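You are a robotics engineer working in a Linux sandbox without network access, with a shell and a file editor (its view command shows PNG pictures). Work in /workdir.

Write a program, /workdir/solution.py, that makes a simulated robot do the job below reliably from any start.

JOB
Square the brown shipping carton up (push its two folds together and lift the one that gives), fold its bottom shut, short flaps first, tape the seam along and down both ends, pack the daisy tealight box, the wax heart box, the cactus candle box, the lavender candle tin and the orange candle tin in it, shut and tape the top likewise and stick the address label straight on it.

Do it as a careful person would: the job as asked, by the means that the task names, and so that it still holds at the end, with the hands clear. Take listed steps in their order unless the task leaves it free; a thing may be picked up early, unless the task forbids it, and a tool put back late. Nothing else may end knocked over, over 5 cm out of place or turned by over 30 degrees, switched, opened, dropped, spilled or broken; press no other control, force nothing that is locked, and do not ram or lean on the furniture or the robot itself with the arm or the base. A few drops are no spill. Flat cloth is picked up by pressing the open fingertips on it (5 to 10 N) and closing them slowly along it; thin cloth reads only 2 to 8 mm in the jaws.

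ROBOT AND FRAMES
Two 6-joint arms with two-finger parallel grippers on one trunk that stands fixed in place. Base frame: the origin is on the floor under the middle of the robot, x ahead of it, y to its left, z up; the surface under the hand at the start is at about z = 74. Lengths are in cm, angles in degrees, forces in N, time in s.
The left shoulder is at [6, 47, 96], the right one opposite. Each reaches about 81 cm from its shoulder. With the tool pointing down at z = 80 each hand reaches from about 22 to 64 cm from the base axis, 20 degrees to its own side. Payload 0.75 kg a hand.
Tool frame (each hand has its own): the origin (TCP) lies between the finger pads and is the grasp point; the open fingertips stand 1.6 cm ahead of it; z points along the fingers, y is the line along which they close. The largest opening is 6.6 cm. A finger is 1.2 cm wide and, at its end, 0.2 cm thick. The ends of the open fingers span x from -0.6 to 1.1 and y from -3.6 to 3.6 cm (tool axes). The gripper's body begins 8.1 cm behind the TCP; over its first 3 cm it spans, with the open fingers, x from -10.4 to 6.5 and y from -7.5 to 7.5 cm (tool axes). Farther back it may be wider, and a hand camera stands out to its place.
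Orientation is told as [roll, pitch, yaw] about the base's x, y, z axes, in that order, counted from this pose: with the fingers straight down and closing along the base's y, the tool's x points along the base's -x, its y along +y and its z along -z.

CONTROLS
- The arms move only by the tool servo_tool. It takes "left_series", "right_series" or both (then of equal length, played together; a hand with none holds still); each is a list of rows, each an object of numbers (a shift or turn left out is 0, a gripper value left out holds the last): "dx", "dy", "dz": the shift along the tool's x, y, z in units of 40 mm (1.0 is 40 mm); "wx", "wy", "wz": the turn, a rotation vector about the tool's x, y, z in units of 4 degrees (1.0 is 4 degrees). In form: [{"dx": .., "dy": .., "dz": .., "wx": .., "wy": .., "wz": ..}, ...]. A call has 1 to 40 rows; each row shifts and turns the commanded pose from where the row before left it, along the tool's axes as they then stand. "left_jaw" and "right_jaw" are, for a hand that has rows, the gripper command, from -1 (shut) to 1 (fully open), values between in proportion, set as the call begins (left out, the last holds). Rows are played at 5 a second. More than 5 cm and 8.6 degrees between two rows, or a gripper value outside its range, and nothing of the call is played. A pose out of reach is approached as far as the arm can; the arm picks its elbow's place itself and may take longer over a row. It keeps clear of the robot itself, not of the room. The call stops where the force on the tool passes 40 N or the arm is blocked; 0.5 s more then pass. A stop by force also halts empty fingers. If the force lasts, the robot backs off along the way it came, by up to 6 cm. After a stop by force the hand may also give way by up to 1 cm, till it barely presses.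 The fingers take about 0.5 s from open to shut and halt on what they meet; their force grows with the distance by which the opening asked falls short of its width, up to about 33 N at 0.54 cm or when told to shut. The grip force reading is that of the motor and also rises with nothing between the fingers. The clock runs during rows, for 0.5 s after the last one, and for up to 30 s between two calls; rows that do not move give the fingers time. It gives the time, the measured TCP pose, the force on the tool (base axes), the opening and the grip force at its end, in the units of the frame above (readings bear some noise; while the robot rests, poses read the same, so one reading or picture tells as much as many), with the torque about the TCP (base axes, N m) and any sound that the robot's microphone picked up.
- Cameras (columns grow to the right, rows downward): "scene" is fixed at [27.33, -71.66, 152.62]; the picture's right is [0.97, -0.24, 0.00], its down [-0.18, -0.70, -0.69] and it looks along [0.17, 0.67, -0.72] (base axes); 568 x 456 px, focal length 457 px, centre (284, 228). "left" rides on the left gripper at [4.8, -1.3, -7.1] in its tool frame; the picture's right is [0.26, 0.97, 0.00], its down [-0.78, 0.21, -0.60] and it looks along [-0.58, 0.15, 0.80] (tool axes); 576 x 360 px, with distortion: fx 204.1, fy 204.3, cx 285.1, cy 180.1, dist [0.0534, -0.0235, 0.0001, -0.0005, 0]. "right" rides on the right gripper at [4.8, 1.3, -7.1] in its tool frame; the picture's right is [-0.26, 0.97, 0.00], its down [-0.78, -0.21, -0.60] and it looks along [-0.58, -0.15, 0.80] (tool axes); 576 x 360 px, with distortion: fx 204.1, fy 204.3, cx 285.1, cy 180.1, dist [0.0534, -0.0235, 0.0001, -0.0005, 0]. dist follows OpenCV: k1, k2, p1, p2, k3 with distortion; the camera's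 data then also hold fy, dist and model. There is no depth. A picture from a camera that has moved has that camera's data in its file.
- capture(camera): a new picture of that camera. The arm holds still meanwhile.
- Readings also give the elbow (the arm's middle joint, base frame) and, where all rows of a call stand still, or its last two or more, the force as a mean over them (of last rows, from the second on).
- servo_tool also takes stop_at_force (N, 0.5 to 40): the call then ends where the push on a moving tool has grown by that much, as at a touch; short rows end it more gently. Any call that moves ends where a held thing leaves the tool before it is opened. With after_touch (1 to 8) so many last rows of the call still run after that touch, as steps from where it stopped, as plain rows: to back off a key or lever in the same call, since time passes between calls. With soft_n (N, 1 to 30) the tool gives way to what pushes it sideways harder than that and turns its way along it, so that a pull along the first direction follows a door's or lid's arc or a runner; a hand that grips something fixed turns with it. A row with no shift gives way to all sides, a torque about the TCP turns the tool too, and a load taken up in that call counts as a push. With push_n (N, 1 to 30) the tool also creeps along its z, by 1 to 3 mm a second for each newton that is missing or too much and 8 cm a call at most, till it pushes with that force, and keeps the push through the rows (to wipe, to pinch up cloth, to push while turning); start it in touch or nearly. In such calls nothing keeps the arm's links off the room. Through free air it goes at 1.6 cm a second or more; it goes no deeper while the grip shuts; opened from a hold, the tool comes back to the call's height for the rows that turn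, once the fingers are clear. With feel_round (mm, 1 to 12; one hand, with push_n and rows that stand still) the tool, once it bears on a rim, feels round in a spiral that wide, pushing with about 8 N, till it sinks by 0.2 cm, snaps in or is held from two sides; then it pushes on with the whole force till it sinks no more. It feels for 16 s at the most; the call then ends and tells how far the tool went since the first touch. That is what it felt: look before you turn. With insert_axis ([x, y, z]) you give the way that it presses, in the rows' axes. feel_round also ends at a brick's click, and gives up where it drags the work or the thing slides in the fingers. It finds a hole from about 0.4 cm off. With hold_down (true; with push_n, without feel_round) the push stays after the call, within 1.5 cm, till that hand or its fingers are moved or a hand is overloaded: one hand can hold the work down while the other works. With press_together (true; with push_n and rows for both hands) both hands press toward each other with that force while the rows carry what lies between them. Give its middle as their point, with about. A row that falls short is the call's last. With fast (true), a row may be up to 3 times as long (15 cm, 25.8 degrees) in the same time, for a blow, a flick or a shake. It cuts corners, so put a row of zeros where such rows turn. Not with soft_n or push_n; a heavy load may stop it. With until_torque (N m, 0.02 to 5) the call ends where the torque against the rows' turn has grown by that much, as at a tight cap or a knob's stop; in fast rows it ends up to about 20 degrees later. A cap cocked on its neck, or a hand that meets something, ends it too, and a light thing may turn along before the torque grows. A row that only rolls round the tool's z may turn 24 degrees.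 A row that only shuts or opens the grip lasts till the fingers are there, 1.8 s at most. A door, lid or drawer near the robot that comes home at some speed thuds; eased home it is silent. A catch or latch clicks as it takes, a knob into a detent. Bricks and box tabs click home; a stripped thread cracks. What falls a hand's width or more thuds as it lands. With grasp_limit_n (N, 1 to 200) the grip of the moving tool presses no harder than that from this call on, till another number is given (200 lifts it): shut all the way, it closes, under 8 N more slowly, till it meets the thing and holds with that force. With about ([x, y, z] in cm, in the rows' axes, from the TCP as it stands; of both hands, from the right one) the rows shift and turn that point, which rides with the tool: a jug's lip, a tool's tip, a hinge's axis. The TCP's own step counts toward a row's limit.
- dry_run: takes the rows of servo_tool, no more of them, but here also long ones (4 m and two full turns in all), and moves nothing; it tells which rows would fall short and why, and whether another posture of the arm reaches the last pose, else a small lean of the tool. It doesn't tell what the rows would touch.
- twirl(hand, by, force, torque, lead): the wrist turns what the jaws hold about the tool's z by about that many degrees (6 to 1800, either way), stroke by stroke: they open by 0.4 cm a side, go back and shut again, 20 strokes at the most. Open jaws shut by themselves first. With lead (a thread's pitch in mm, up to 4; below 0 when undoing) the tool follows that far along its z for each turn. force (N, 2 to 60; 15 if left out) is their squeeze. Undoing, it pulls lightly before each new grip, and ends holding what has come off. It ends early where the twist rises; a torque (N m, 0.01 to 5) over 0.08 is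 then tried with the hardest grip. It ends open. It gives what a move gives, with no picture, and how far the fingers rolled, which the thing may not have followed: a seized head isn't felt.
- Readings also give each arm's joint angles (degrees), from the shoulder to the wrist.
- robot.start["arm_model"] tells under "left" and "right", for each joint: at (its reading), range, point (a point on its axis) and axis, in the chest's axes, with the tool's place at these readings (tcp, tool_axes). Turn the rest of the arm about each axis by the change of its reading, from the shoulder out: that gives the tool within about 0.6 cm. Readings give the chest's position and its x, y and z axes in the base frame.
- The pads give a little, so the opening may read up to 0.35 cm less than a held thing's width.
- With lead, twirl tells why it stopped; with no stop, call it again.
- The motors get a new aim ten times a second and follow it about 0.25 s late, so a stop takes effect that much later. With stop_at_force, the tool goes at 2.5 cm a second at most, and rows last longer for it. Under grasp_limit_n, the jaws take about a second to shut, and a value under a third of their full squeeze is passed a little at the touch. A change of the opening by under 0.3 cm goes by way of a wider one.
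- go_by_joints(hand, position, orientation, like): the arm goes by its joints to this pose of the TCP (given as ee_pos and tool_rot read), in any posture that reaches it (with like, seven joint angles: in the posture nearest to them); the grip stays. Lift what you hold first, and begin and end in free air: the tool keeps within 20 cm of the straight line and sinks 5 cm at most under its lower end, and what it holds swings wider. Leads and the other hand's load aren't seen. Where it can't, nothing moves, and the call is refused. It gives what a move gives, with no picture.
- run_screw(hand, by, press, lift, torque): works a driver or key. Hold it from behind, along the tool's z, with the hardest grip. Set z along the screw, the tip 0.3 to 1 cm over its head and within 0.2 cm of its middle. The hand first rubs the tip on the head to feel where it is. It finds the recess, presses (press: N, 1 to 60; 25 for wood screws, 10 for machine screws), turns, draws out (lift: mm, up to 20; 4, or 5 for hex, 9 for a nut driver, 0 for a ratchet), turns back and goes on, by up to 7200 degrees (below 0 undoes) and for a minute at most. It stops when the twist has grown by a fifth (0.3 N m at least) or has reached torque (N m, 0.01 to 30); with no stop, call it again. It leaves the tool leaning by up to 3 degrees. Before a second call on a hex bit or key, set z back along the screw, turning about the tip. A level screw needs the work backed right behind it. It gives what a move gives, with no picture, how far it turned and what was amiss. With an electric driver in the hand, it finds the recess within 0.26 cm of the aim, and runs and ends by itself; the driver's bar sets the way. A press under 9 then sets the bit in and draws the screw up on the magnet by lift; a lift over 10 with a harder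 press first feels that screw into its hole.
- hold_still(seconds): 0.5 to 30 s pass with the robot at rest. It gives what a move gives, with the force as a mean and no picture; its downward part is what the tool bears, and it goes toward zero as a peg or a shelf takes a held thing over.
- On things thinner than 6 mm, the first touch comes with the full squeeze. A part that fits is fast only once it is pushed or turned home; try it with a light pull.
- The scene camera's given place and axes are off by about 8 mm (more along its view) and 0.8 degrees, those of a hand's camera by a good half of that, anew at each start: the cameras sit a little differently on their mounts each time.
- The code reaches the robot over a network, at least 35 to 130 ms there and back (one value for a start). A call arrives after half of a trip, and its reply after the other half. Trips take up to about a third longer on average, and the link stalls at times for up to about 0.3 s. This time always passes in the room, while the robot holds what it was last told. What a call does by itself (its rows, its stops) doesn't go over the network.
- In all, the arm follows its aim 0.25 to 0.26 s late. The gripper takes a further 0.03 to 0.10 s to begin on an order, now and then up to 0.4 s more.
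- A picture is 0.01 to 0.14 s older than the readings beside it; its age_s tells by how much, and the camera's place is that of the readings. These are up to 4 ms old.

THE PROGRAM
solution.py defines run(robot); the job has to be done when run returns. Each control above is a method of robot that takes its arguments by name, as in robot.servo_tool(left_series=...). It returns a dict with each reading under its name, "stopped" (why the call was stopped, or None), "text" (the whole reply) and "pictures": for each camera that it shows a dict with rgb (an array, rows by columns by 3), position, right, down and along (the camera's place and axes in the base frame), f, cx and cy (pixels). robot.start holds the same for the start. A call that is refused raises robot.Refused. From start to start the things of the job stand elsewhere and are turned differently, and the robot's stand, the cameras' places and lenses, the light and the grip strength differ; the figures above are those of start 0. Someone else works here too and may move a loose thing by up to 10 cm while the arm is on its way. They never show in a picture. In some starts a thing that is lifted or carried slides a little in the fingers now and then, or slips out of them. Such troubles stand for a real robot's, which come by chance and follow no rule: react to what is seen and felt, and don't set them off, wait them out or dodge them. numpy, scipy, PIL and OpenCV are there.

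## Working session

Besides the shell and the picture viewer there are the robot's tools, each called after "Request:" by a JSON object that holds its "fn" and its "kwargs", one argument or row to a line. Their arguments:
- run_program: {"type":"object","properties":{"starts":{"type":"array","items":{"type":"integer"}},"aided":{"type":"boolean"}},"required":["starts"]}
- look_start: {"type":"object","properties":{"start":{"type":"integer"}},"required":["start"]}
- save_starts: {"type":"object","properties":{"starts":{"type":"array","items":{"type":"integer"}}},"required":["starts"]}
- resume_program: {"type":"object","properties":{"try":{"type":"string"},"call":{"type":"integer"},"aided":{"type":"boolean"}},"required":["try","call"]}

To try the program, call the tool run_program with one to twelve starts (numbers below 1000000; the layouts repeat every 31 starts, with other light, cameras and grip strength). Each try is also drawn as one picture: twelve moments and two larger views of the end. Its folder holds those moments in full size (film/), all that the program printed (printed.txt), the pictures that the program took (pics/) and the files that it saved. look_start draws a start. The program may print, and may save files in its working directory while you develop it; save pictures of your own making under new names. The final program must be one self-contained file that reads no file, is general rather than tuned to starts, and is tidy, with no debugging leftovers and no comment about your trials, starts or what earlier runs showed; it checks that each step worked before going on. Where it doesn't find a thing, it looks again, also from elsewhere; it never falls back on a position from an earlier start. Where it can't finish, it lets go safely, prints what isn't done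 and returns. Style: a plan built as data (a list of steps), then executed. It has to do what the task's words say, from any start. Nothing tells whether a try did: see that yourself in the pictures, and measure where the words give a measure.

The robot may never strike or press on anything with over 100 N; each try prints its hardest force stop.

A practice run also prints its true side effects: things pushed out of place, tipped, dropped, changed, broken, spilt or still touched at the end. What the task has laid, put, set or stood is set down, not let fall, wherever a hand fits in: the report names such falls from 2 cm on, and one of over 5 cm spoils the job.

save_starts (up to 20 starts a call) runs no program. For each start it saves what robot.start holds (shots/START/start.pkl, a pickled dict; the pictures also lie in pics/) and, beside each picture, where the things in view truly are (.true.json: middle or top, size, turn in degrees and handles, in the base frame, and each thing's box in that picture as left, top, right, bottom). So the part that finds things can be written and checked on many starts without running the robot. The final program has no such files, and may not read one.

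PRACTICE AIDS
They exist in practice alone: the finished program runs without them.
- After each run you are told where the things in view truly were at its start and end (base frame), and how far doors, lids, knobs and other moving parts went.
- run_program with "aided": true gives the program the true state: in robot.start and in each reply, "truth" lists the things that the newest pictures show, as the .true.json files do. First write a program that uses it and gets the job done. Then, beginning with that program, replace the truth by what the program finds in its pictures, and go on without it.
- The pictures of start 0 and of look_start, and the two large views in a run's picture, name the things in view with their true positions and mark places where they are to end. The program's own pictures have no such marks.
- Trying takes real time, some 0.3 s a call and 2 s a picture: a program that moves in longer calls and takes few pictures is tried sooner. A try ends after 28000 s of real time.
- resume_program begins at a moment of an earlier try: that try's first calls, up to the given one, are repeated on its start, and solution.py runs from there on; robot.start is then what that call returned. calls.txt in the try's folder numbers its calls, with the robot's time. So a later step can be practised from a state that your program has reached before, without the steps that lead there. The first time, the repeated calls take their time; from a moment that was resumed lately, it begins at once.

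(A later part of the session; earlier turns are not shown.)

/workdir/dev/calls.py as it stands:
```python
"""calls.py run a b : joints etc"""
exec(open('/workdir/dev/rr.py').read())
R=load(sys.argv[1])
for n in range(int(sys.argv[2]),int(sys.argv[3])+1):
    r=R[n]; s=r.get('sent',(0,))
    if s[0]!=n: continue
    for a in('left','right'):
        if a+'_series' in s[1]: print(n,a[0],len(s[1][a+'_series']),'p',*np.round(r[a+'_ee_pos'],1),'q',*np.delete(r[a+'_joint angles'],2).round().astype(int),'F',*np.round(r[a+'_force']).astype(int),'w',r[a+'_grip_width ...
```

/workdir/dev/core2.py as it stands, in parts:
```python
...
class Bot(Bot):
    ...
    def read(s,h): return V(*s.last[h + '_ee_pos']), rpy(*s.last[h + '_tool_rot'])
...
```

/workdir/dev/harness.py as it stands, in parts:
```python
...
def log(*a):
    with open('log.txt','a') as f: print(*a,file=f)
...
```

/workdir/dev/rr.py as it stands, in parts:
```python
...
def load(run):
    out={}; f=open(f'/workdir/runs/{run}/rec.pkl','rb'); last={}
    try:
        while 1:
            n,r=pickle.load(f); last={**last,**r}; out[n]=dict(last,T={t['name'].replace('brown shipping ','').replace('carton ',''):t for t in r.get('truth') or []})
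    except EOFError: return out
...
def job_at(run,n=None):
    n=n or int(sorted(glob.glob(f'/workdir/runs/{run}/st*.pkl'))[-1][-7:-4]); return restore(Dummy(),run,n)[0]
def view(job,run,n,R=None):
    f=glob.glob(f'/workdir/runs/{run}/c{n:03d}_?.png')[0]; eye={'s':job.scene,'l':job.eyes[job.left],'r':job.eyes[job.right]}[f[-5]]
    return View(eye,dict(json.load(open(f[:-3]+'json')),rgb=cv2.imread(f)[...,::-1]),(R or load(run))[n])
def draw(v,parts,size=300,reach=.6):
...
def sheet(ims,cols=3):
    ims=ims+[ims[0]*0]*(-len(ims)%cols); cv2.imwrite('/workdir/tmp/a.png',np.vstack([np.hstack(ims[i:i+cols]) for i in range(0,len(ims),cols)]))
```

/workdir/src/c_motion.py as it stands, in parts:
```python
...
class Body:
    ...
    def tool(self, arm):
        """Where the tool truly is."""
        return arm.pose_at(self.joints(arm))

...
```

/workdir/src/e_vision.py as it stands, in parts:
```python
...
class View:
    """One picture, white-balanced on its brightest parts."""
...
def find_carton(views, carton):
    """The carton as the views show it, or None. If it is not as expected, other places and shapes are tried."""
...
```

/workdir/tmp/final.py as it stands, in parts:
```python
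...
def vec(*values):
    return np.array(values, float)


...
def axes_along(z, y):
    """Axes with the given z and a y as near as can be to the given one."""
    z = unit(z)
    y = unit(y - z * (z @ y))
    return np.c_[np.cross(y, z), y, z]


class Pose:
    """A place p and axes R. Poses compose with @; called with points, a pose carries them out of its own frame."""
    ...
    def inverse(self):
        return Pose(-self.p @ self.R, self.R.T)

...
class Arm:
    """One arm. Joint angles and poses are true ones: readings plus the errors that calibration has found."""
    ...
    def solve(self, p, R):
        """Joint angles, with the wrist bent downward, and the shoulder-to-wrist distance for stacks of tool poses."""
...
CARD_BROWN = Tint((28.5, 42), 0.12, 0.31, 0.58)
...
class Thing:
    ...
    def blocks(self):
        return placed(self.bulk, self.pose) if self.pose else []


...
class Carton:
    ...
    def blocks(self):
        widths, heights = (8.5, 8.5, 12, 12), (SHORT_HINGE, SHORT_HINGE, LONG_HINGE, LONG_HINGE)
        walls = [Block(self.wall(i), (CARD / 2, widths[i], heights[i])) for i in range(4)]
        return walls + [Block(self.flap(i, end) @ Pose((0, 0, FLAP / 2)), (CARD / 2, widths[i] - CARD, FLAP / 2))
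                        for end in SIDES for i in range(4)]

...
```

View /workdir/tmp/a.png

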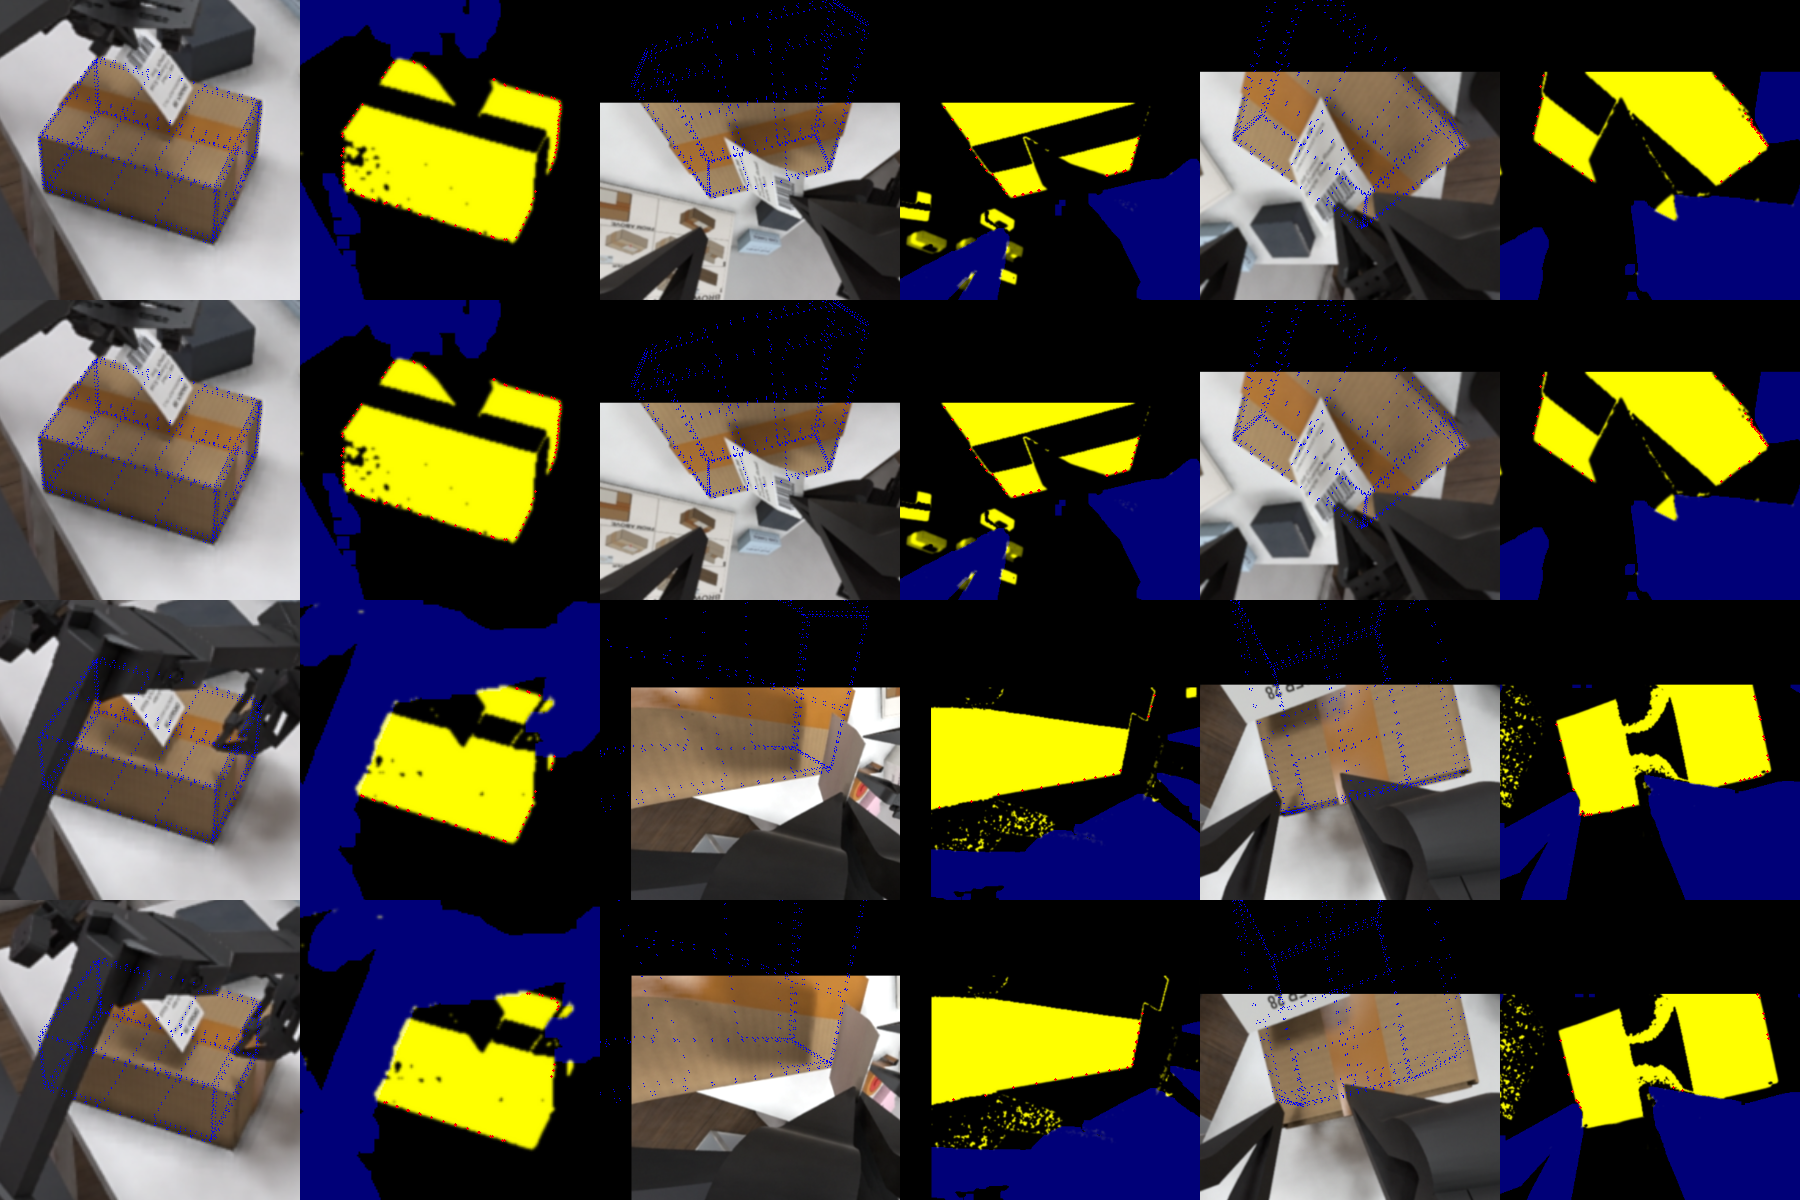

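```bash
cd /workdir && cat >> dev/rr.py <<'E'
def cview(job,run,n,mounts):
    """a view from a clean run's pics/, joints by IK; mounts: name -> nominal mount from a dev view"""
    f=glob.glob(f'/workdir/runs/{run}/pics/{n:03d}_*.png')[0]; name=f.split('_')[-1][:-4]; pic=dict(json.load(open(f[:-3]+'json')),rgb=cv2.imread(f)[...,::-1])
    if name=='scene': return View(job.scene,pic,{})
    arm=Arm(name); cam=Pose(pic['position'],axes_along(vec(*pic['along']),vec(*pic['down']))); tool=cam@mounts[name].inverse()
    q=arm.solve(tool.p,tool.R)[0]
    return View(job.eyes[getattr(job,name)],pic,{f'{name}_joint angles':np.insert(q,2,0)})
E
cat runs/098_start145/pics/706_right.json | head -c 600; cat > tmp/x.py <<'E'
exec(open('/workdir/dev/rr.py').read())
run='099_start145'; R=load(run); job=job_at(run,671)
M={'left':view(job,run,682,R).mount,'right':view(job,run,683,R).mount}
ims=[]
for ns in ((666,667,668),(684,685,686),(705,706,708),(712,713,714)):
    print(ns)
    vs=[cview(job,'098_start145',n,M) for n in ns]
    c=find_carton(vs,job.carton) or job.carton; job.carton=c
    ims+=[draw(v,[(c.blocks(),CARD_BROWN)]) for v in vs]
sheet(ims)
E
python3 tmp/x.py
```

```text
{"position": [28.6, -28.49, 107.56], "right": [-0.5497, 0.8192, 0.1635], "down": [0.4281, 0.1082, 0.8972], "along": [0.7173, 0.5633, -0.4102], "f": 204.1, "cx": 285.1, "cy": 180.1, "fy": 204.3, "dist": [0.0534, -0.0235, 0.0001, -0.0005, 0], "model": "radial", "age_s": 0.091}(666, 667, 668)
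   carton 0 [ 39.7 -16.9] 132 0 [90. 90. 90. 90.] 0.06 0.66
   carton 15 [ 39.7 -16.9] 132 0 [90. 90. 90. 90.] 0.06 0.66
(684, 685, 686)
   carton 0 [ 39.9 -17. ] 131 0 [90. 90. 90. 90.] 0.05 0.88
(705, 706, 708)
   carton 0 [ 39.7 -16.8] 131 0 [90. 90. 90. 90.] 0.07 0.68
   carton 15 [ 31.5 -24.3] 132 0 [90. 90. 90. 90.] 0.09 0.74
(712, 713, 714)
   carton 0 [ 31.6 -24.1] 131 0 [90. 90. 90. 90.] 0.18 0.33
   carton 15 [ 40.  -16.9] 131 0 [90. 90. 90. 90.] 0.1 0.9
```

View /workdir/tmp/a.png

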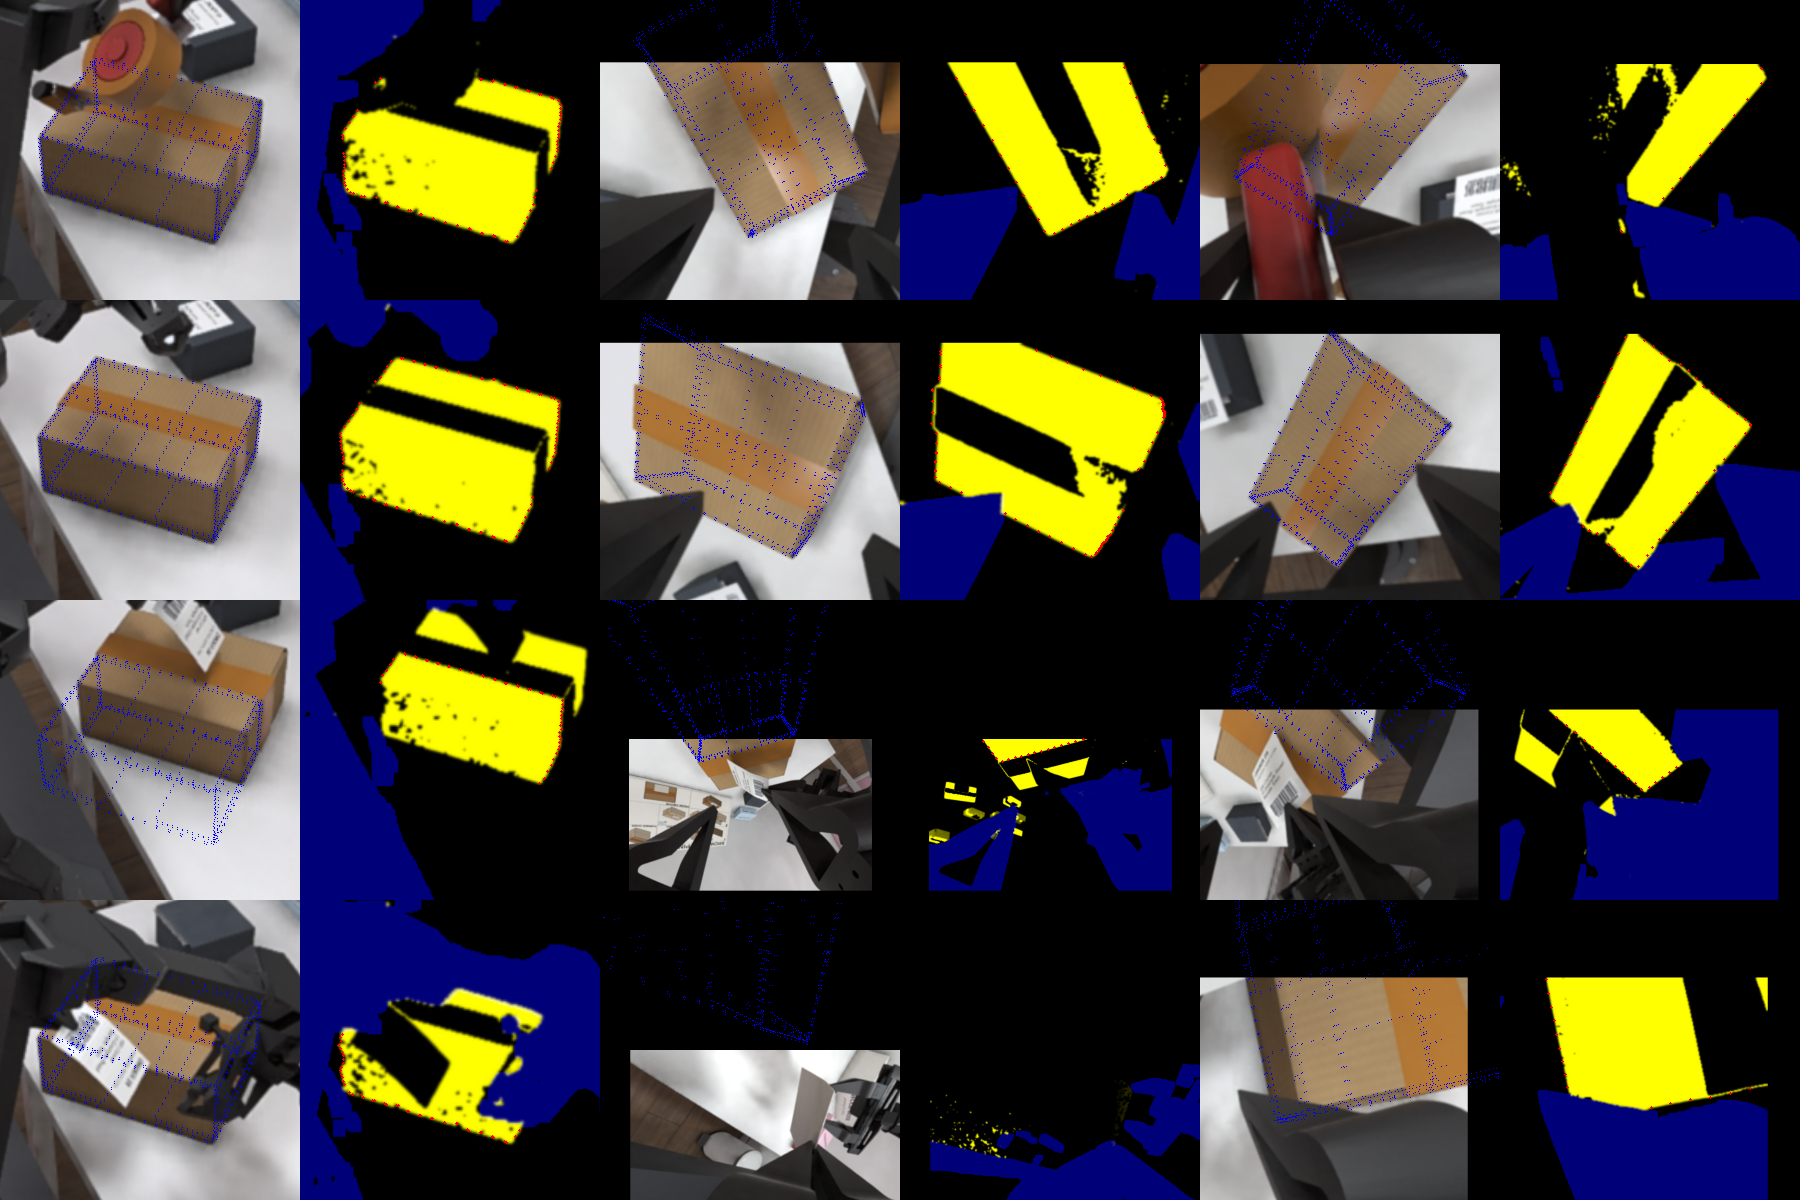

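```bash
cd /workdir && cat > tmp/x.py <<'E'
import re,glob,numpy as np
rows=[]
for f in sorted(glob.glob('runs/0[89]*/log.txt')):
    L=open(f).read().split('\n'); cur=None; step=''
    for i,l in enumerate(L+['']):
        if l.startswith('== mark'): step=l.split('next ')[1][:28]
        m=re.match(r'\s+carton (\d+) \[(.*?)\] (\S+) (\S+) \[.*\] (\S+) (\S+)',l)
        if cur and (not m or m[1]=='0'):
            if len(cur)>1:
                b=max(cur[1:],key=lambda c:c[2]); d=np.linalg.norm(b[0]-cur[0][0])
                if (d>1.2 or abs(b[1]-cur[0][1])>5) and b[2]>0.5: rows.append((round(b[2]-cur[0][2],2),cur[0][2],b[2],round(d,1),f[5:17],cstep, next((x for x in L[i:i+4] if 'd=[' in x),'').split('d=')[-1][:22]))
            cur=None
        if m: cur=(cur or [])+[(np.array(m[2].split(),float),float(m[3]),float(m[6])*(float(m[5])<0.3))]; cstep=step
for r in sorted(rows): print(*r)
E
python3 tmp/x.py; grep -n "find_carton\|fit_carton" src/*.py
```

```text
-0.18 0.7 0.52 0.9 093_start117 12: open the top wide [ 0.5  0.6 -0. ] dyaw=
-0.08 0.65 0.57 11.0 096_start122 25: lay the address label on [-0.  -0.2 -0. ] dyaw=
-0.08 0.66 0.58 1.6 096_start123 12: open the top wide [-0.4  0.5 -0. ] dyaw=
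-0.08 0.69 0.61 1.3 096_start124 12: open the top wide [ 0.1  0.4 -0. ] dyaw=
-0.06 0.69 0.63 11.1 081_start32/ 25: lay the address label on [-0.8 -0.3 -0. ] dyaw=
-0.04 0.65 0.61 11.1 082_start60/ 25: lay the address label on [ 0.2  0.1 -0. ] dyaw=
0.0 0.62 0.62 2.1 097_start128 12: open the top wide [ 0.   0.6 -0. ] dyaw=
0.07 0.65 0.72 0.5 080_start45/ 12: open the top wide [-0.   0.4 -0. ] dyaw=
0.25 0.54 0.79 3.7 080_start45/ 11: turn the carton upright 
0.54 0.22 0.76 4.6 080_start45/ 12: open the top wide 
0.63 0.37 1.0 4.4 082_start55/ 4: square the carton up 
0.67 0.33 1.0 6.0 082_start54/ 4: square the carton up [-0.1  0.2  0. ] dyaw=
0.7 0.29 0.99 5.1 082_start54/ 4: square the carton up [0.  0.2 0. ] dyaw=-0 
0.72 0.13 0.85 15.0 092_start109 17: pack the orange candle t [ 1.  -0.3 -0. ] dyaw=
src/e_vision.py:201:def fit_carton(views, carton, span):
src/e_vision.py:228:def find_carton(views, carton):
src/e_vision.py:230:    fits = [fit_carton(views, carton, 0)]
src/e_vision.py:232:        fits += [fit_carton(views, shape, 15) for shape in (carton, *other_shapes(carton))]
src/f_job.py:127:            if carton := find_carton(views, self.carton):
src/f_job.py:135:        carton = find_carton(views, self.carton)
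src/f_job.py:137:            matched, carton = fit_carton(views, self.carton, 0)
src/g_carton.py:270:        shapes = [fit_carton(views, job.carton.rolled(angle), 0)[1] for angle in (0, 90, 180, 270)]
src/h_tape.py:108:    job.carton = find_carton(views, job.carton) or job.carton
src/i_goods.py:303:            job.carton = find_carton(views, job.carton) or job.carton
```

```bash
cd /workdir && sed -n 618,645p runs/098_start145/calls.txt | tr '\n' ';'; echo; ls runs/098_start145/film; python3 dev/calls.py 099_start145 641 649 | cut -c1-250; sed -n 115,229p src/h_tape.py
```

```text
618 1330.6 s servo_tool;619 1332.2 s servo_tool;620 1335.7 s servo_tool;621 1338.1 s servo_tool;622 1344.2 s servo_tool;623 1346.1 s servo_tool;624 1349.2 s servo_tool;625 1350.7 s servo_tool;626 1354.6 s servo_tool;627 1354.8 s capture;628 1354.9 s capture;629 1355.0 s capture;630 1358.7 s servo_tool;631 1358.8 s capture;632 1361.5 s servo_tool;633 1361.6 s capture;634 1364.5 s servo_tool;635 1364.6 s capture;636 1372.7 s servo_tool;637 1375.7 s servo_tool;638 1377.7 s servo_tool;639 1379.8 s servo_tool;640 1379.9 s capture;641 1380.0 s capture;642 1383.8 s servo_tool;643 1392.5 s servo_tool;644 1395.3 s servo_tool;645 1395.4 s capture;
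00_0s.png
01_218s.png
02_459s.png
03_776s.png
04_1053s.png
05_1209s.png
06_1380s.png
07_1492s.png
08_1526s.png
09_1559s.png
10_1588s.png
11_1607s.png
641 r 5 p 25.7 0.8 96.8 q 86 28 85 -61 72 50 F -2 17 -6 w 2.33
642 r 14 p 28.2 -2.1 107.2 q 78 9 88 -44 61 41 F 1 9 -4 w 2.25
643 l 9 p 43.5 -7.2 94.8 q 44 40 75 86 39 78 F 5 -4 -5 w 0.31
644 r 40 p 40.8 -63.7 86.4 q -45 11 138 98 40 39 F 5 -6 -10 w 2.19
645 r 14 p 40.9 -64.5 76.5 q -39 26 131 98 26 38 F -7 3 3 w 2.2
646 r 3 p 40.9 -64.5 76.5 q -39 26 131 98 26 38 F 0 0 0 w 6.59
647 r 7 p 40.7 -64.2 86.7 q -46 11 138 98 41 38 F 7 -4 -6 w 6.59
class Strip:
    """A strip of tape that is being laid. Tape that comes off the roll is heard to rip, about every 2.6 cm."""

    def __init__(self, job, grip):
        self.job, self.grip, self.point = job, grip, BEFORE_THE_FIRST_END
        self.harder = self.aside = 0.0
        self.sounds = ""

    def guide(self, *points):
        seam = self.job.carton.pose @ Pose(self.aside * Y)
        way = [roller_at(seam, self.grip, *point) for point in points]
        self.job.body.move(self.job.right, *way, speed=3, turn_rate=15)
        self.sounds += self.job.body.heard
        dbg(self.job, ('tape', self.grip, (*points[-1], self.aside)), False)

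    def roll(self, *points):
        """Tells whether tape has come off the roll on the way. It may part only at the very ends of the strip."""
        body, right, roller = self.job.body, self.job.right, self.grip.local(ROLLER)
        self.guide(*((*place, push + self.harder * (push > 3), pull) for *place, push, pull in points))
        if "snap" in body.heard and points[-1][1] > 2.5:
            raise Trouble("the tape has parted")
        if np.linalg.norm(body.tool(right)(roller) - right.pose(roller)) > 3.2:
            raise Trouble("the tape gun has not followed the carton")
        self.point = points[-1]
        return "rip" in body.heard

    def dab(self, x, z, facing, lean, push, pull):
        """Lift the roller, which lets it swing back to the seam, and set it down again."""
        lifted = (x + 1.4 * sin(facing), z + cos(facing), facing, lean, 0, pull)
        return self.roll(lifted, (x, z, facing, lean, push, pull))

    def stick(self, point):
        """Roll to a point, and try again near it if the tape does not take. Tells whether it took."""
        if self.roll(point):
            return True
        (x, z, facing, *rest), pressed, aimed = point, self.harder, self.aside
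        for harder, aside, higher in SECOND_TRIES:
            self.harder, self.aside = harder, aimed + aside
            if self.dab(x, z + higher * (facing < 0), facing, *rest):
                return True
        self.harder, self.aside = pressed, aimed
        return False

    def run(self, points):
        if not all(map(self.stick, points)):
            raise Trouble("the tape does not take on the seam")

    def cut(self):
        """Tip the gun back until its blade parts the tape."""
        x, z, facing, *_ = self.point
        for push, lean in itertools.product((4.5, 7), CUTTING_LEANS):
            if self.sounds.endswith("snap"):
                return
            self.guide((x, z, facing, facing + lean, push + self.harder / 2, 1))

    def finish(self):
        """Cut the tape, if the gun has got to the second end, and lift the gun clear; elsewhere that tears the tape."""
        body, (x, z, facing, *_) = self.job.body, self.point
        if body.width(self.job.right) < 1:
            return
        if facing > 0:
            self.cut()
        elif x < 1 - END:
            x, facing = -END, -90
        out = x + 2 * sin(facing)
        way = [(out, z + 0.5 + 2 * cos(facing), facing, np.interp(facing, (-90, 0, 90), (-55, -15, 38))),
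               (out, 9 + 7 * cos(facing), facing, 20 * sin(facing))]
        body.move(self.job.right, *(roller_at(self.job.carton.pose, self.grip, *point) for point in way))
        body.anchor(self.job.right)


def hold_beside_seam(job):
    """Shift the left hand out of the gun's way, to hold the carton down beside the seam."""
    body, left, pose = job.body, job.left, job.carton.pose
    gun_lane = Block(pose @ Pose((10, 6, 30)), (40, 10, 24))
    spot = pose(4, -6.3, TOP)
    ease, q = body.ease(left, touching(spot + 1.5 * Z, Z, ATTITUDES), ATTITUDES, job.obstacles() + [gun_lane], SHUT)
    axes = ATTITUDES[(np.minimum(ease, 1) - np.abs(q - left.q).max(1) / 150).argmax()]
    log('   beside', ease.max().round(1), angle_between(axes, left.pose.R).round())
    body.move(left, left.pose.shifted(2.5 * Z))
    body.anchor(left)
    body.set_jaws(left, SHUT)
    body.settle(left, touch(spot + 1.5 * Z, Z, axes).pose, 0.4)
    body.move(left, touch(spot, Z, axes), touch(spot, Z, axes, 13), speed=2)


def tape_seam(job):
    """One strip of tape: up the first end, along the seam, down the second end, and cut."""
    take_gun(job)
    strip = Strip(job, bring_gun_up(job))
    try:
        job.body.settle(job.right, roller_at(job.carton.pose, strip.grip, -END - 1.5, *ON_THE_FIRST_END[1:4]).pose, 0.3)
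        dbg(job, ('tape', strip.grip, 'ready'))
        if not strip.stick(ON_THE_FIRST_END):
            raise Trouble("the tape does not take on the end wall")
        for point in UP_THE_FIRST_END:
            strip.roll(point)
        strip.roll(*ROUND_THE_FIRST_END)
        strip.harder = 0
        strip.stick(ON_THE_SEAM)
        strip.run(ALONG_THE_SEAM[:3])
        hold_beside_seam(job)
        strip.run(ALONG_THE_SEAM[3:])
        strip.roll(*ROUND_THE_SECOND_END)
        strip.harder = 0
        strip.stick(ON_THE_SECOND_END)
        if not strip.roll(DOWN_THE_SECOND_END):
            strip.dab(*DOWN_THE_SECOND_END)
        dbg(job, 'far wall')
    finally:
        strip.finish()
        job.body.move(job.left, job.left.pose.shifted(8 * Z))
        job.body.anchor(job.left)
```

```bash
cd /workdir && cat src/c_motion.py
```

```text
# ---------------------------------------------------------------------------------------------------------------------
# Moving
# ---------------------------------------------------------------------------------------------------------------------

ROWS_PER_SECOND, ROWS_PER_CALL = 5, 40
AMPLE = 1.5  # a gap beyond which more room is of no further use
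TIGHT = -0.5  # the least gap that will do, since the balls that cover a hand stand out beyond it
ATTITUDES = np.array([turn(Z, heading) @ turn(Y, lean) @ turn(Z, roll - heading) @ POINTING_DOWN
                      for lean in range(0, 91, 6)
                      for heading in np.linspace(0, 360, max(1, int(40 * sin(lean))), endpoint=False)
                      for roll in range(0, 360, 15)])


@dataclass
class Press:
    """A waypoint at which the tool is to exert a force and a moment."""
    pose: Pose
    force: np.ndarray = field(default_factory=lambda: np.zeros(3))
    moment: np.ndarray = field(default_factory=lambda: np.zeros(3))


def gap_to(obstacles, centres, radii):
    """The least gap, as far as it matters, between balls and obstacles, for each set of centres."""
    gap = np.full(centres.shape[:-1], 12.0)
    low, high = centres.reshape(-1, 3).min(0), centres.reshape(-1, 3).max(0)
    for block in obstacles:
        extent = np.abs(block.pose.R) @ block.half + 9
        if (block.pose.p + extent > low).all() and (block.pose.p - extent < high).all():
            gap = np.minimum(gap, block.distance(centres))
    return (gap - radii).min(-1)


def touching(point, normal, axes, opening=0.0):
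    """The tool's place, or a stack of places, at which the foremost corner of its fingertips meets a surface."""
    proud = 0.6 * np.abs(axes[..., 0] @ normal) + (opening / 2 + 0.2) * np.abs(axes[..., 1] @ normal)
    return point + proud[..., None] * normal - axes @ vec(0.25, 0, FINGERTIP)


def touch(point, normal, axes, force=0.0):
    """The waypoint at which the fingertips push square on a surface."""
    return Press(Pose(touching(point, normal, axes), axes), -force * normal)


def astride(line, normal, leans=range(-75, 76, 5)):
    """The attitudes that put both fingertips on a line in a surface."""
    return np.array([turn(line, lean) @ axes_along(-normal, side * line) for side in SIDES for lean in leans])


@dataclass
class Stage:
    """A moment of a stroke: the tool poses that would serve, what is in the way, and a cost for each pose."""
    places: np.ndarray
    attitudes: np.ndarray
    obstacles: list
    cost: np.ndarray = 0.0


def choose_attitudes(arm, stages, opening):
    """One attitude for each stage, with room for the hand, easy postures and little turning; and the least ease."""
    balls = arm.hand_balls(opening)
    balls[:, 3] -= np.clip(1.5 + 0.2 * balls[:, 2], 0, 2) + (balls[:, 2] > 0)
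    trail = []
    for stage in stages:
        q, stretch = arm.solve(stage.places, stage.attitudes)
        ease = np.minimum(arm.comfort(q, stretch), AMPLE)
        near = np.flatnonzero(ease > ease.max() - 3)
        q, cost = q[near], np.broadcast_to(stage.cost, len(ease))[near]
        ease = np.minimum(ease[near], gap_to(stage.obstacles, *arm.hull(q, balls)))
        cost = cost + (AMPLE - ease) * (1 + AMPLE - ease) + np.abs(q[:, [3, 5]]).sum(1) / 2000
        kept = np.flatnonzero(cost < cost.min() + 6)
        kept = kept[np.argsort(cost[kept])[:1200]]
        q, ease, cost, attitudes, before = q[kept], ease[kept], cost[kept], stage.attitudes[near[kept]], None
        if trail:
            last_q, _, last_cost, last_attitudes, _ = trail[-1]
            total = (last_cost + 5 * cdist(attitudes.reshape(-1, 9), last_attitudes.reshape(-1, 9), "sqeuclidean")
                     + np.maximum(cdist(q, last_q, "chebyshev") - 50, 0) / 4)
            before, cost = total.argmin(1), cost + total.min(1)
        trail.append((q, ease, cost, attitudes, before))
    index, chosen, least = np.argmin(trail[-1][2]), [], AMPLE
    for _, ease, _, attitudes, before in reversed(trail):
        chosen.insert(0, attitudes[index])
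        least = min(least, ease[index])
        index = None if before is None else before[index]
    return chosen, least


def attitude_at(value, keys, attitudes):
    """The attitude at a value between rising keys."""
    mark = np.interp(value, keys, np.arange(len(keys)))
    return Pose(R=attitudes[int(mark)]).toward(Pose(R=attitudes[int(np.ceil(mark))]), mark % 1).R


class Body:
    """Both arms and the link to the robot."""

    def __init__(self, robot):
        self.robot = robot
        self.reading = robot.start
        self.heard = ""
        self.left, self.right = self.arms = Arm("left"), Arm("right")
        for arm in self.arms:
            arm.q = self.joints(arm)
            droop = arm.q[[1, 2, 4]].sum() - 180
            arm.command = Pose(arm.pose_at(arm.q - droop * vec(0, 0.78, 0.22, 0, 0, 0)).p, POINTING_DOWN)

    def other(self, arm):
        return self.left if arm is self.right else self.right

    def joints(self, arm):
        return np.delete(self.reading[f"{arm.name}_joint angles"], 2) + arm.zero_error

    def tool(self, arm):
        """Where the tool truly is."""
        return arm.pose_at(self.joints(arm))

    def width(self, arm):
        return self.reading[f"{arm.name}_grip_width"]

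    def play(self, tracks, jaws=None, **options):
        """Send each arm along its track, a list of (joint angles, give) with one entry a row."""
        commands = {}
        for arm, track in tracks.items():
            commands[arm] = [arm.command]
            for q, give in track:
                arm.rubbing = np.clip(arm.rubbing + (q - arm.q) / 0.25, -1, 1)
                arm.q, arm.give = q, give
                commands[arm].append(arm.command_for(q + give))
            arm.command = commands[arm][-1]
        steps = {arm: [a.inverse() @ b for a, b in zip(poses, poses[1:])] for arm, poses in commands.items()}
        rows = {arm: [] for arm in tracks}
        for together in zip(*steps.values()):
            parts = 1 + int(max(max(np.linalg.norm(s.p) / 4.9, angle_between(s.R, np.eye(3)) / 8.4) for s in together))
            for arm, step in zip(steps, together):
                poses = [Pose().toward(step, part / parts) for part in range(parts + 1)]
                for a, b in zip(poses, poses[1:]):
                    row = np.r_[a.local(b.p), to_rotvec(a.R.T @ b.R)] / 4
                    rows[arm].append(dict(zip(("dx", "dy", "dz", "wx", "wy", "wz"), row.tolist())))
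        for arm, opening in (jaws or {}).items():
            arm.opening = opening
            options[f"{arm.name}_jaw"] = float(np.clip(2 * opening / WIDE - 1, -1, 1))
        self.heard = ""
        for begin in range(0, max(map(len, rows.values())), ROWS_PER_CALL):
            series = {f"{arm.name}_series": row[begin:begin + ROWS_PER_CALL] for arm, row in rows.items()}
            self.reading = self.robot.servo_tool(**series, **options)
            text = self.reading["text"]
            self.heard += " ".join(line for line in text.split("\n") if line.startswith("heard"))
            if self.reading["stopped"] or "out of reach" in text:
                missed = max(np.linalg.norm(self.lag(arm)) for arm in tracks)
                for arm in tracks:
                    arm.q, arm.give = self.joints(arm), np.zeros(6)
                    arm.rubbing = np.divide(*arm.softness(arm.q)) * bool(self.reading["stopped"])
                    arm.command = arm.command_for(arm.q)
                if self.reading["stopped"] or missed > 1.5:
                    raise Trouble(f"a move ended early: {self.reading['stopped'] or 'out of reach'}")
                return

    def anchor(self, arm, drift=0.3):
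        """Take the arm, which must hang free, to be meant where it is.

        Of the way by which it has missed its aim, a share is put down to drift of the command, the rest to friction.
        """
        q = self.joints(arm)
        arm.rubbing = np.clip(arm.rubbing + (1 - drift) * (arm.q + arm.give - q) / arm.softness(q)[1], -1.4, 1.4)
        arm.q, arm.give = q, np.zeros(6)
        arm.command = arm.command_for(q)

    def stroke(self, paths, speed=5.0, turn_rate=30.0, dwell=0.0, **options):
        """Move tools in step along straight lines through waypoints, each a Pose or a Press, and dwell at the last."""
        tracks = {arm: [(arm.q, arm.give)] for arm in paths}
        for waypoints in zip(*paths.values()):
            goals = [goal if isinstance(goal, Press) else Press(goal) for goal in waypoints]
            starts = [arm.pose_at(tracks[arm][-1][0]) for arm in paths]
            seconds = max(max(np.linalg.norm(goal.pose.p - start.p) / speed,
                              angle_between(goal.pose.R, start.R) / turn_rate) for goal, start in zip(goals, starts))
            ends = [arm.give_for(arm.joints_for(goal.pose, tracks[arm][-1][0]), goal.force, goal.moment)
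                    for arm, goal in zip(paths, goals)]
            seconds = max(seconds, *(np.abs(end - tracks[arm][-1][1]).max() / 3 for arm, end in zip(paths, ends)))
            shares = np.linspace(0, 1, 2 + int(seconds * ROWS_PER_SECOND))[1:]
            for arm, start, goal, end in zip(paths, starts, goals, ends):
                give = tracks[arm][-1][1]
                for share in shares:
                    q = arm.joints_for(start.toward(goal.pose, share), tracks[arm][-1][0])
                    tracks[arm].append((q, give + share * (end - give)))
        rest = round(dwell * ROWS_PER_SECOND)
        self.play({arm: track[1:] + track[-1:] * rest for arm, track in tracks.items()}, **options)

    def move(self, arm, *waypoints, **options):
        self.stroke({arm: waypoints}, **options)

    def together(self, *moments, **options):
        """Move both tools through moments, each a waypoint for either arm."""
        self.stroke({arm: [moment[arm] for moment in moments] for arm in self.arms}, **options)

    def settle(self, arm, pose, tolerance=0.2, **options):
        """Move to a pose in free air, and make up for what the soft joints leave over."""
        for _ in range(3):
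            self.move(arm, pose, **options)
            self.anchor(arm, 0.8)
            if np.linalg.norm(arm.pose.p - pose.p) < tolerance:
                break

    def lag(self, arm):
        """How far the tool is from where it is meant to be."""
        return self.tool(arm).p - arm.pose.p

    def wait(self, seconds):
        self.reading = self.robot.hold_still(seconds=seconds)

    def set_jaws(self, arm, opening, seconds=0.4, **options):
        self.play({arm: [(arm.q, arm.give)] * round(seconds * ROWS_PER_SECOND)}, {arm: opening}, **options)

    def clearance(self, arm, q, obstacles, opening):
        """The least gap around the arm and its load, the other arm included, for a stack of joint angles."""
        other = self.other(arm)
        return gap_to([*obstacles, other.obstacle(other.q, other.opening)],
                      *arm.hull(q, np.r_[arm.hand_balls(opening), arm.load]))

    def ease(self, arm, places, attitudes, obstacles, opening):
        """For a stack of tool poses, the lesser of comfort and clearance, and the joint angles."""
        q, stretch = arm.solve(places, attitudes)
        ease = arm.comfort(q, stretch)
        usable = ease > TIGHT
        if usable.any():
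            ease[usable] = np.minimum(ease[usable], self.clearance(arm, q[usable], obstacles, opening))
        return ease, q

    def route(self, arm, goal, obstacles, opening, room=2.5):
        """Joint angles to pass on the way to goal, found by jiggling two via points until the way is clear."""
        def leeway(q):
            """The clearance, which includes that of the wrist from the waist's axis, where the arm would lock."""
            off_axis = UPPER_ARM * sin(q[:, 1] + ELBOW_KINK) + FOREARM * sin(q[:, 1] + q[:, 2])
            return np.minimum(self.clearance(arm, q, obstacles, opening), off_axis - 7)

        def judge(vias):
            nodes = np.array([arm.q, *vias, goal])
            marks = np.r_[0, np.cumsum(np.linalg.norm(np.diff(nodes, axis=0) * weights, axis=1))]
            along = np.linspace(0, marks[-1], int(marks[-1] / 2) + 3)
            q = np.array([np.interp(along, marks, joint) for joint in nodes.T]).T
            needed = np.minimum(room, np.minimum(at_start + 0.15 * along, at_goal + 0.15 * along[::-1]) - 0.1)
            lack = np.maximum(needed - leeway(q), 0)
            cost, overdraft = marks[-1] + 40 * lack.max() + 3 * lack.sum(), lack - 0.6 * np.maximum(needed, 0.8)
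            return cost, overdraft.max(), lack.max()

        weights, chance = vec(1, 1, 0.8, 0.35, 0.35, 0.25), np.random.default_rng(0)
        at_start, at_goal = leeway(np.array([arm.q, goal]))
        straight = np.array([arm.q + (goal - arm.q) * share for share in (0.25, 0.75)])
        for raised in (0, 15, 30, 45):
            best = straight - raised * vec(0, 1, 0.3, 0, 0, 0)
            verdict = judge(best)
            for attempt in range(400):
                if verdict[2] == 0 and (attempt == 0 or attempt > 100):
                    break
                jiggle = chance.normal(size=(chance.choice([1, 2]), 6)) * chance.choice([2, 5, 12]) / weights ** 0.7
                vias = np.clip(best + jiggle * (chance.random((2, 1)) < 0.75),
                               (-60, -45, 38, -160, 12, -165), (100, 66, 165, 160, 110, 165))
                if (rival := judge(vias)) < verdict:
                    best, verdict = vias, rival
            if verdict[1] <= 0:
                return [*best, goal]
        raise Trouble(f"no clear way for the {arm.name} arm")

    def travel(self, arm, goal, obstacles, opening=None, speed=18.0):
        """Go through free air to a pose or to joint angles."""
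        goal = arm.joints_for(goal) if isinstance(goal, Pose) else goal
        nodes = [arm.q, *self.route(arm, goal, obstacles, arm.opening if opening is None else opening)]
        fine = np.concatenate([np.linspace(a, b, 30) for a, b in zip(nodes, nodes[1:])])
        _, wrist, tool = arm.links(fine)
        seconds = np.max([np.linalg.norm(np.diff(wrist + HAND * tool[..., 2], axis=0), axis=1) / speed,
                          angle_between(tool[1:], tool[:-1]) / 38, np.abs(np.diff(fine, axis=0)).max(1) / 60], 0)
        rows = np.r_[0, np.cumsum(seconds)] * ROWS_PER_SECOND
        pace = np.r_[0.35, 0.7, np.ones(int(rows[-1])), 0.75, 0.5, 0.3, 0.15]
        times = np.cumsum(pace) / pace.sum() * rows[-1]
        track = np.array([np.interp(times, rows, joint) for joint in fine.T]).T
        self.play({arm: [(q, np.zeros(6)) for q in track]}, None if opening is None else {arm: opening})
        self.anchor(arm, 0.2)
```

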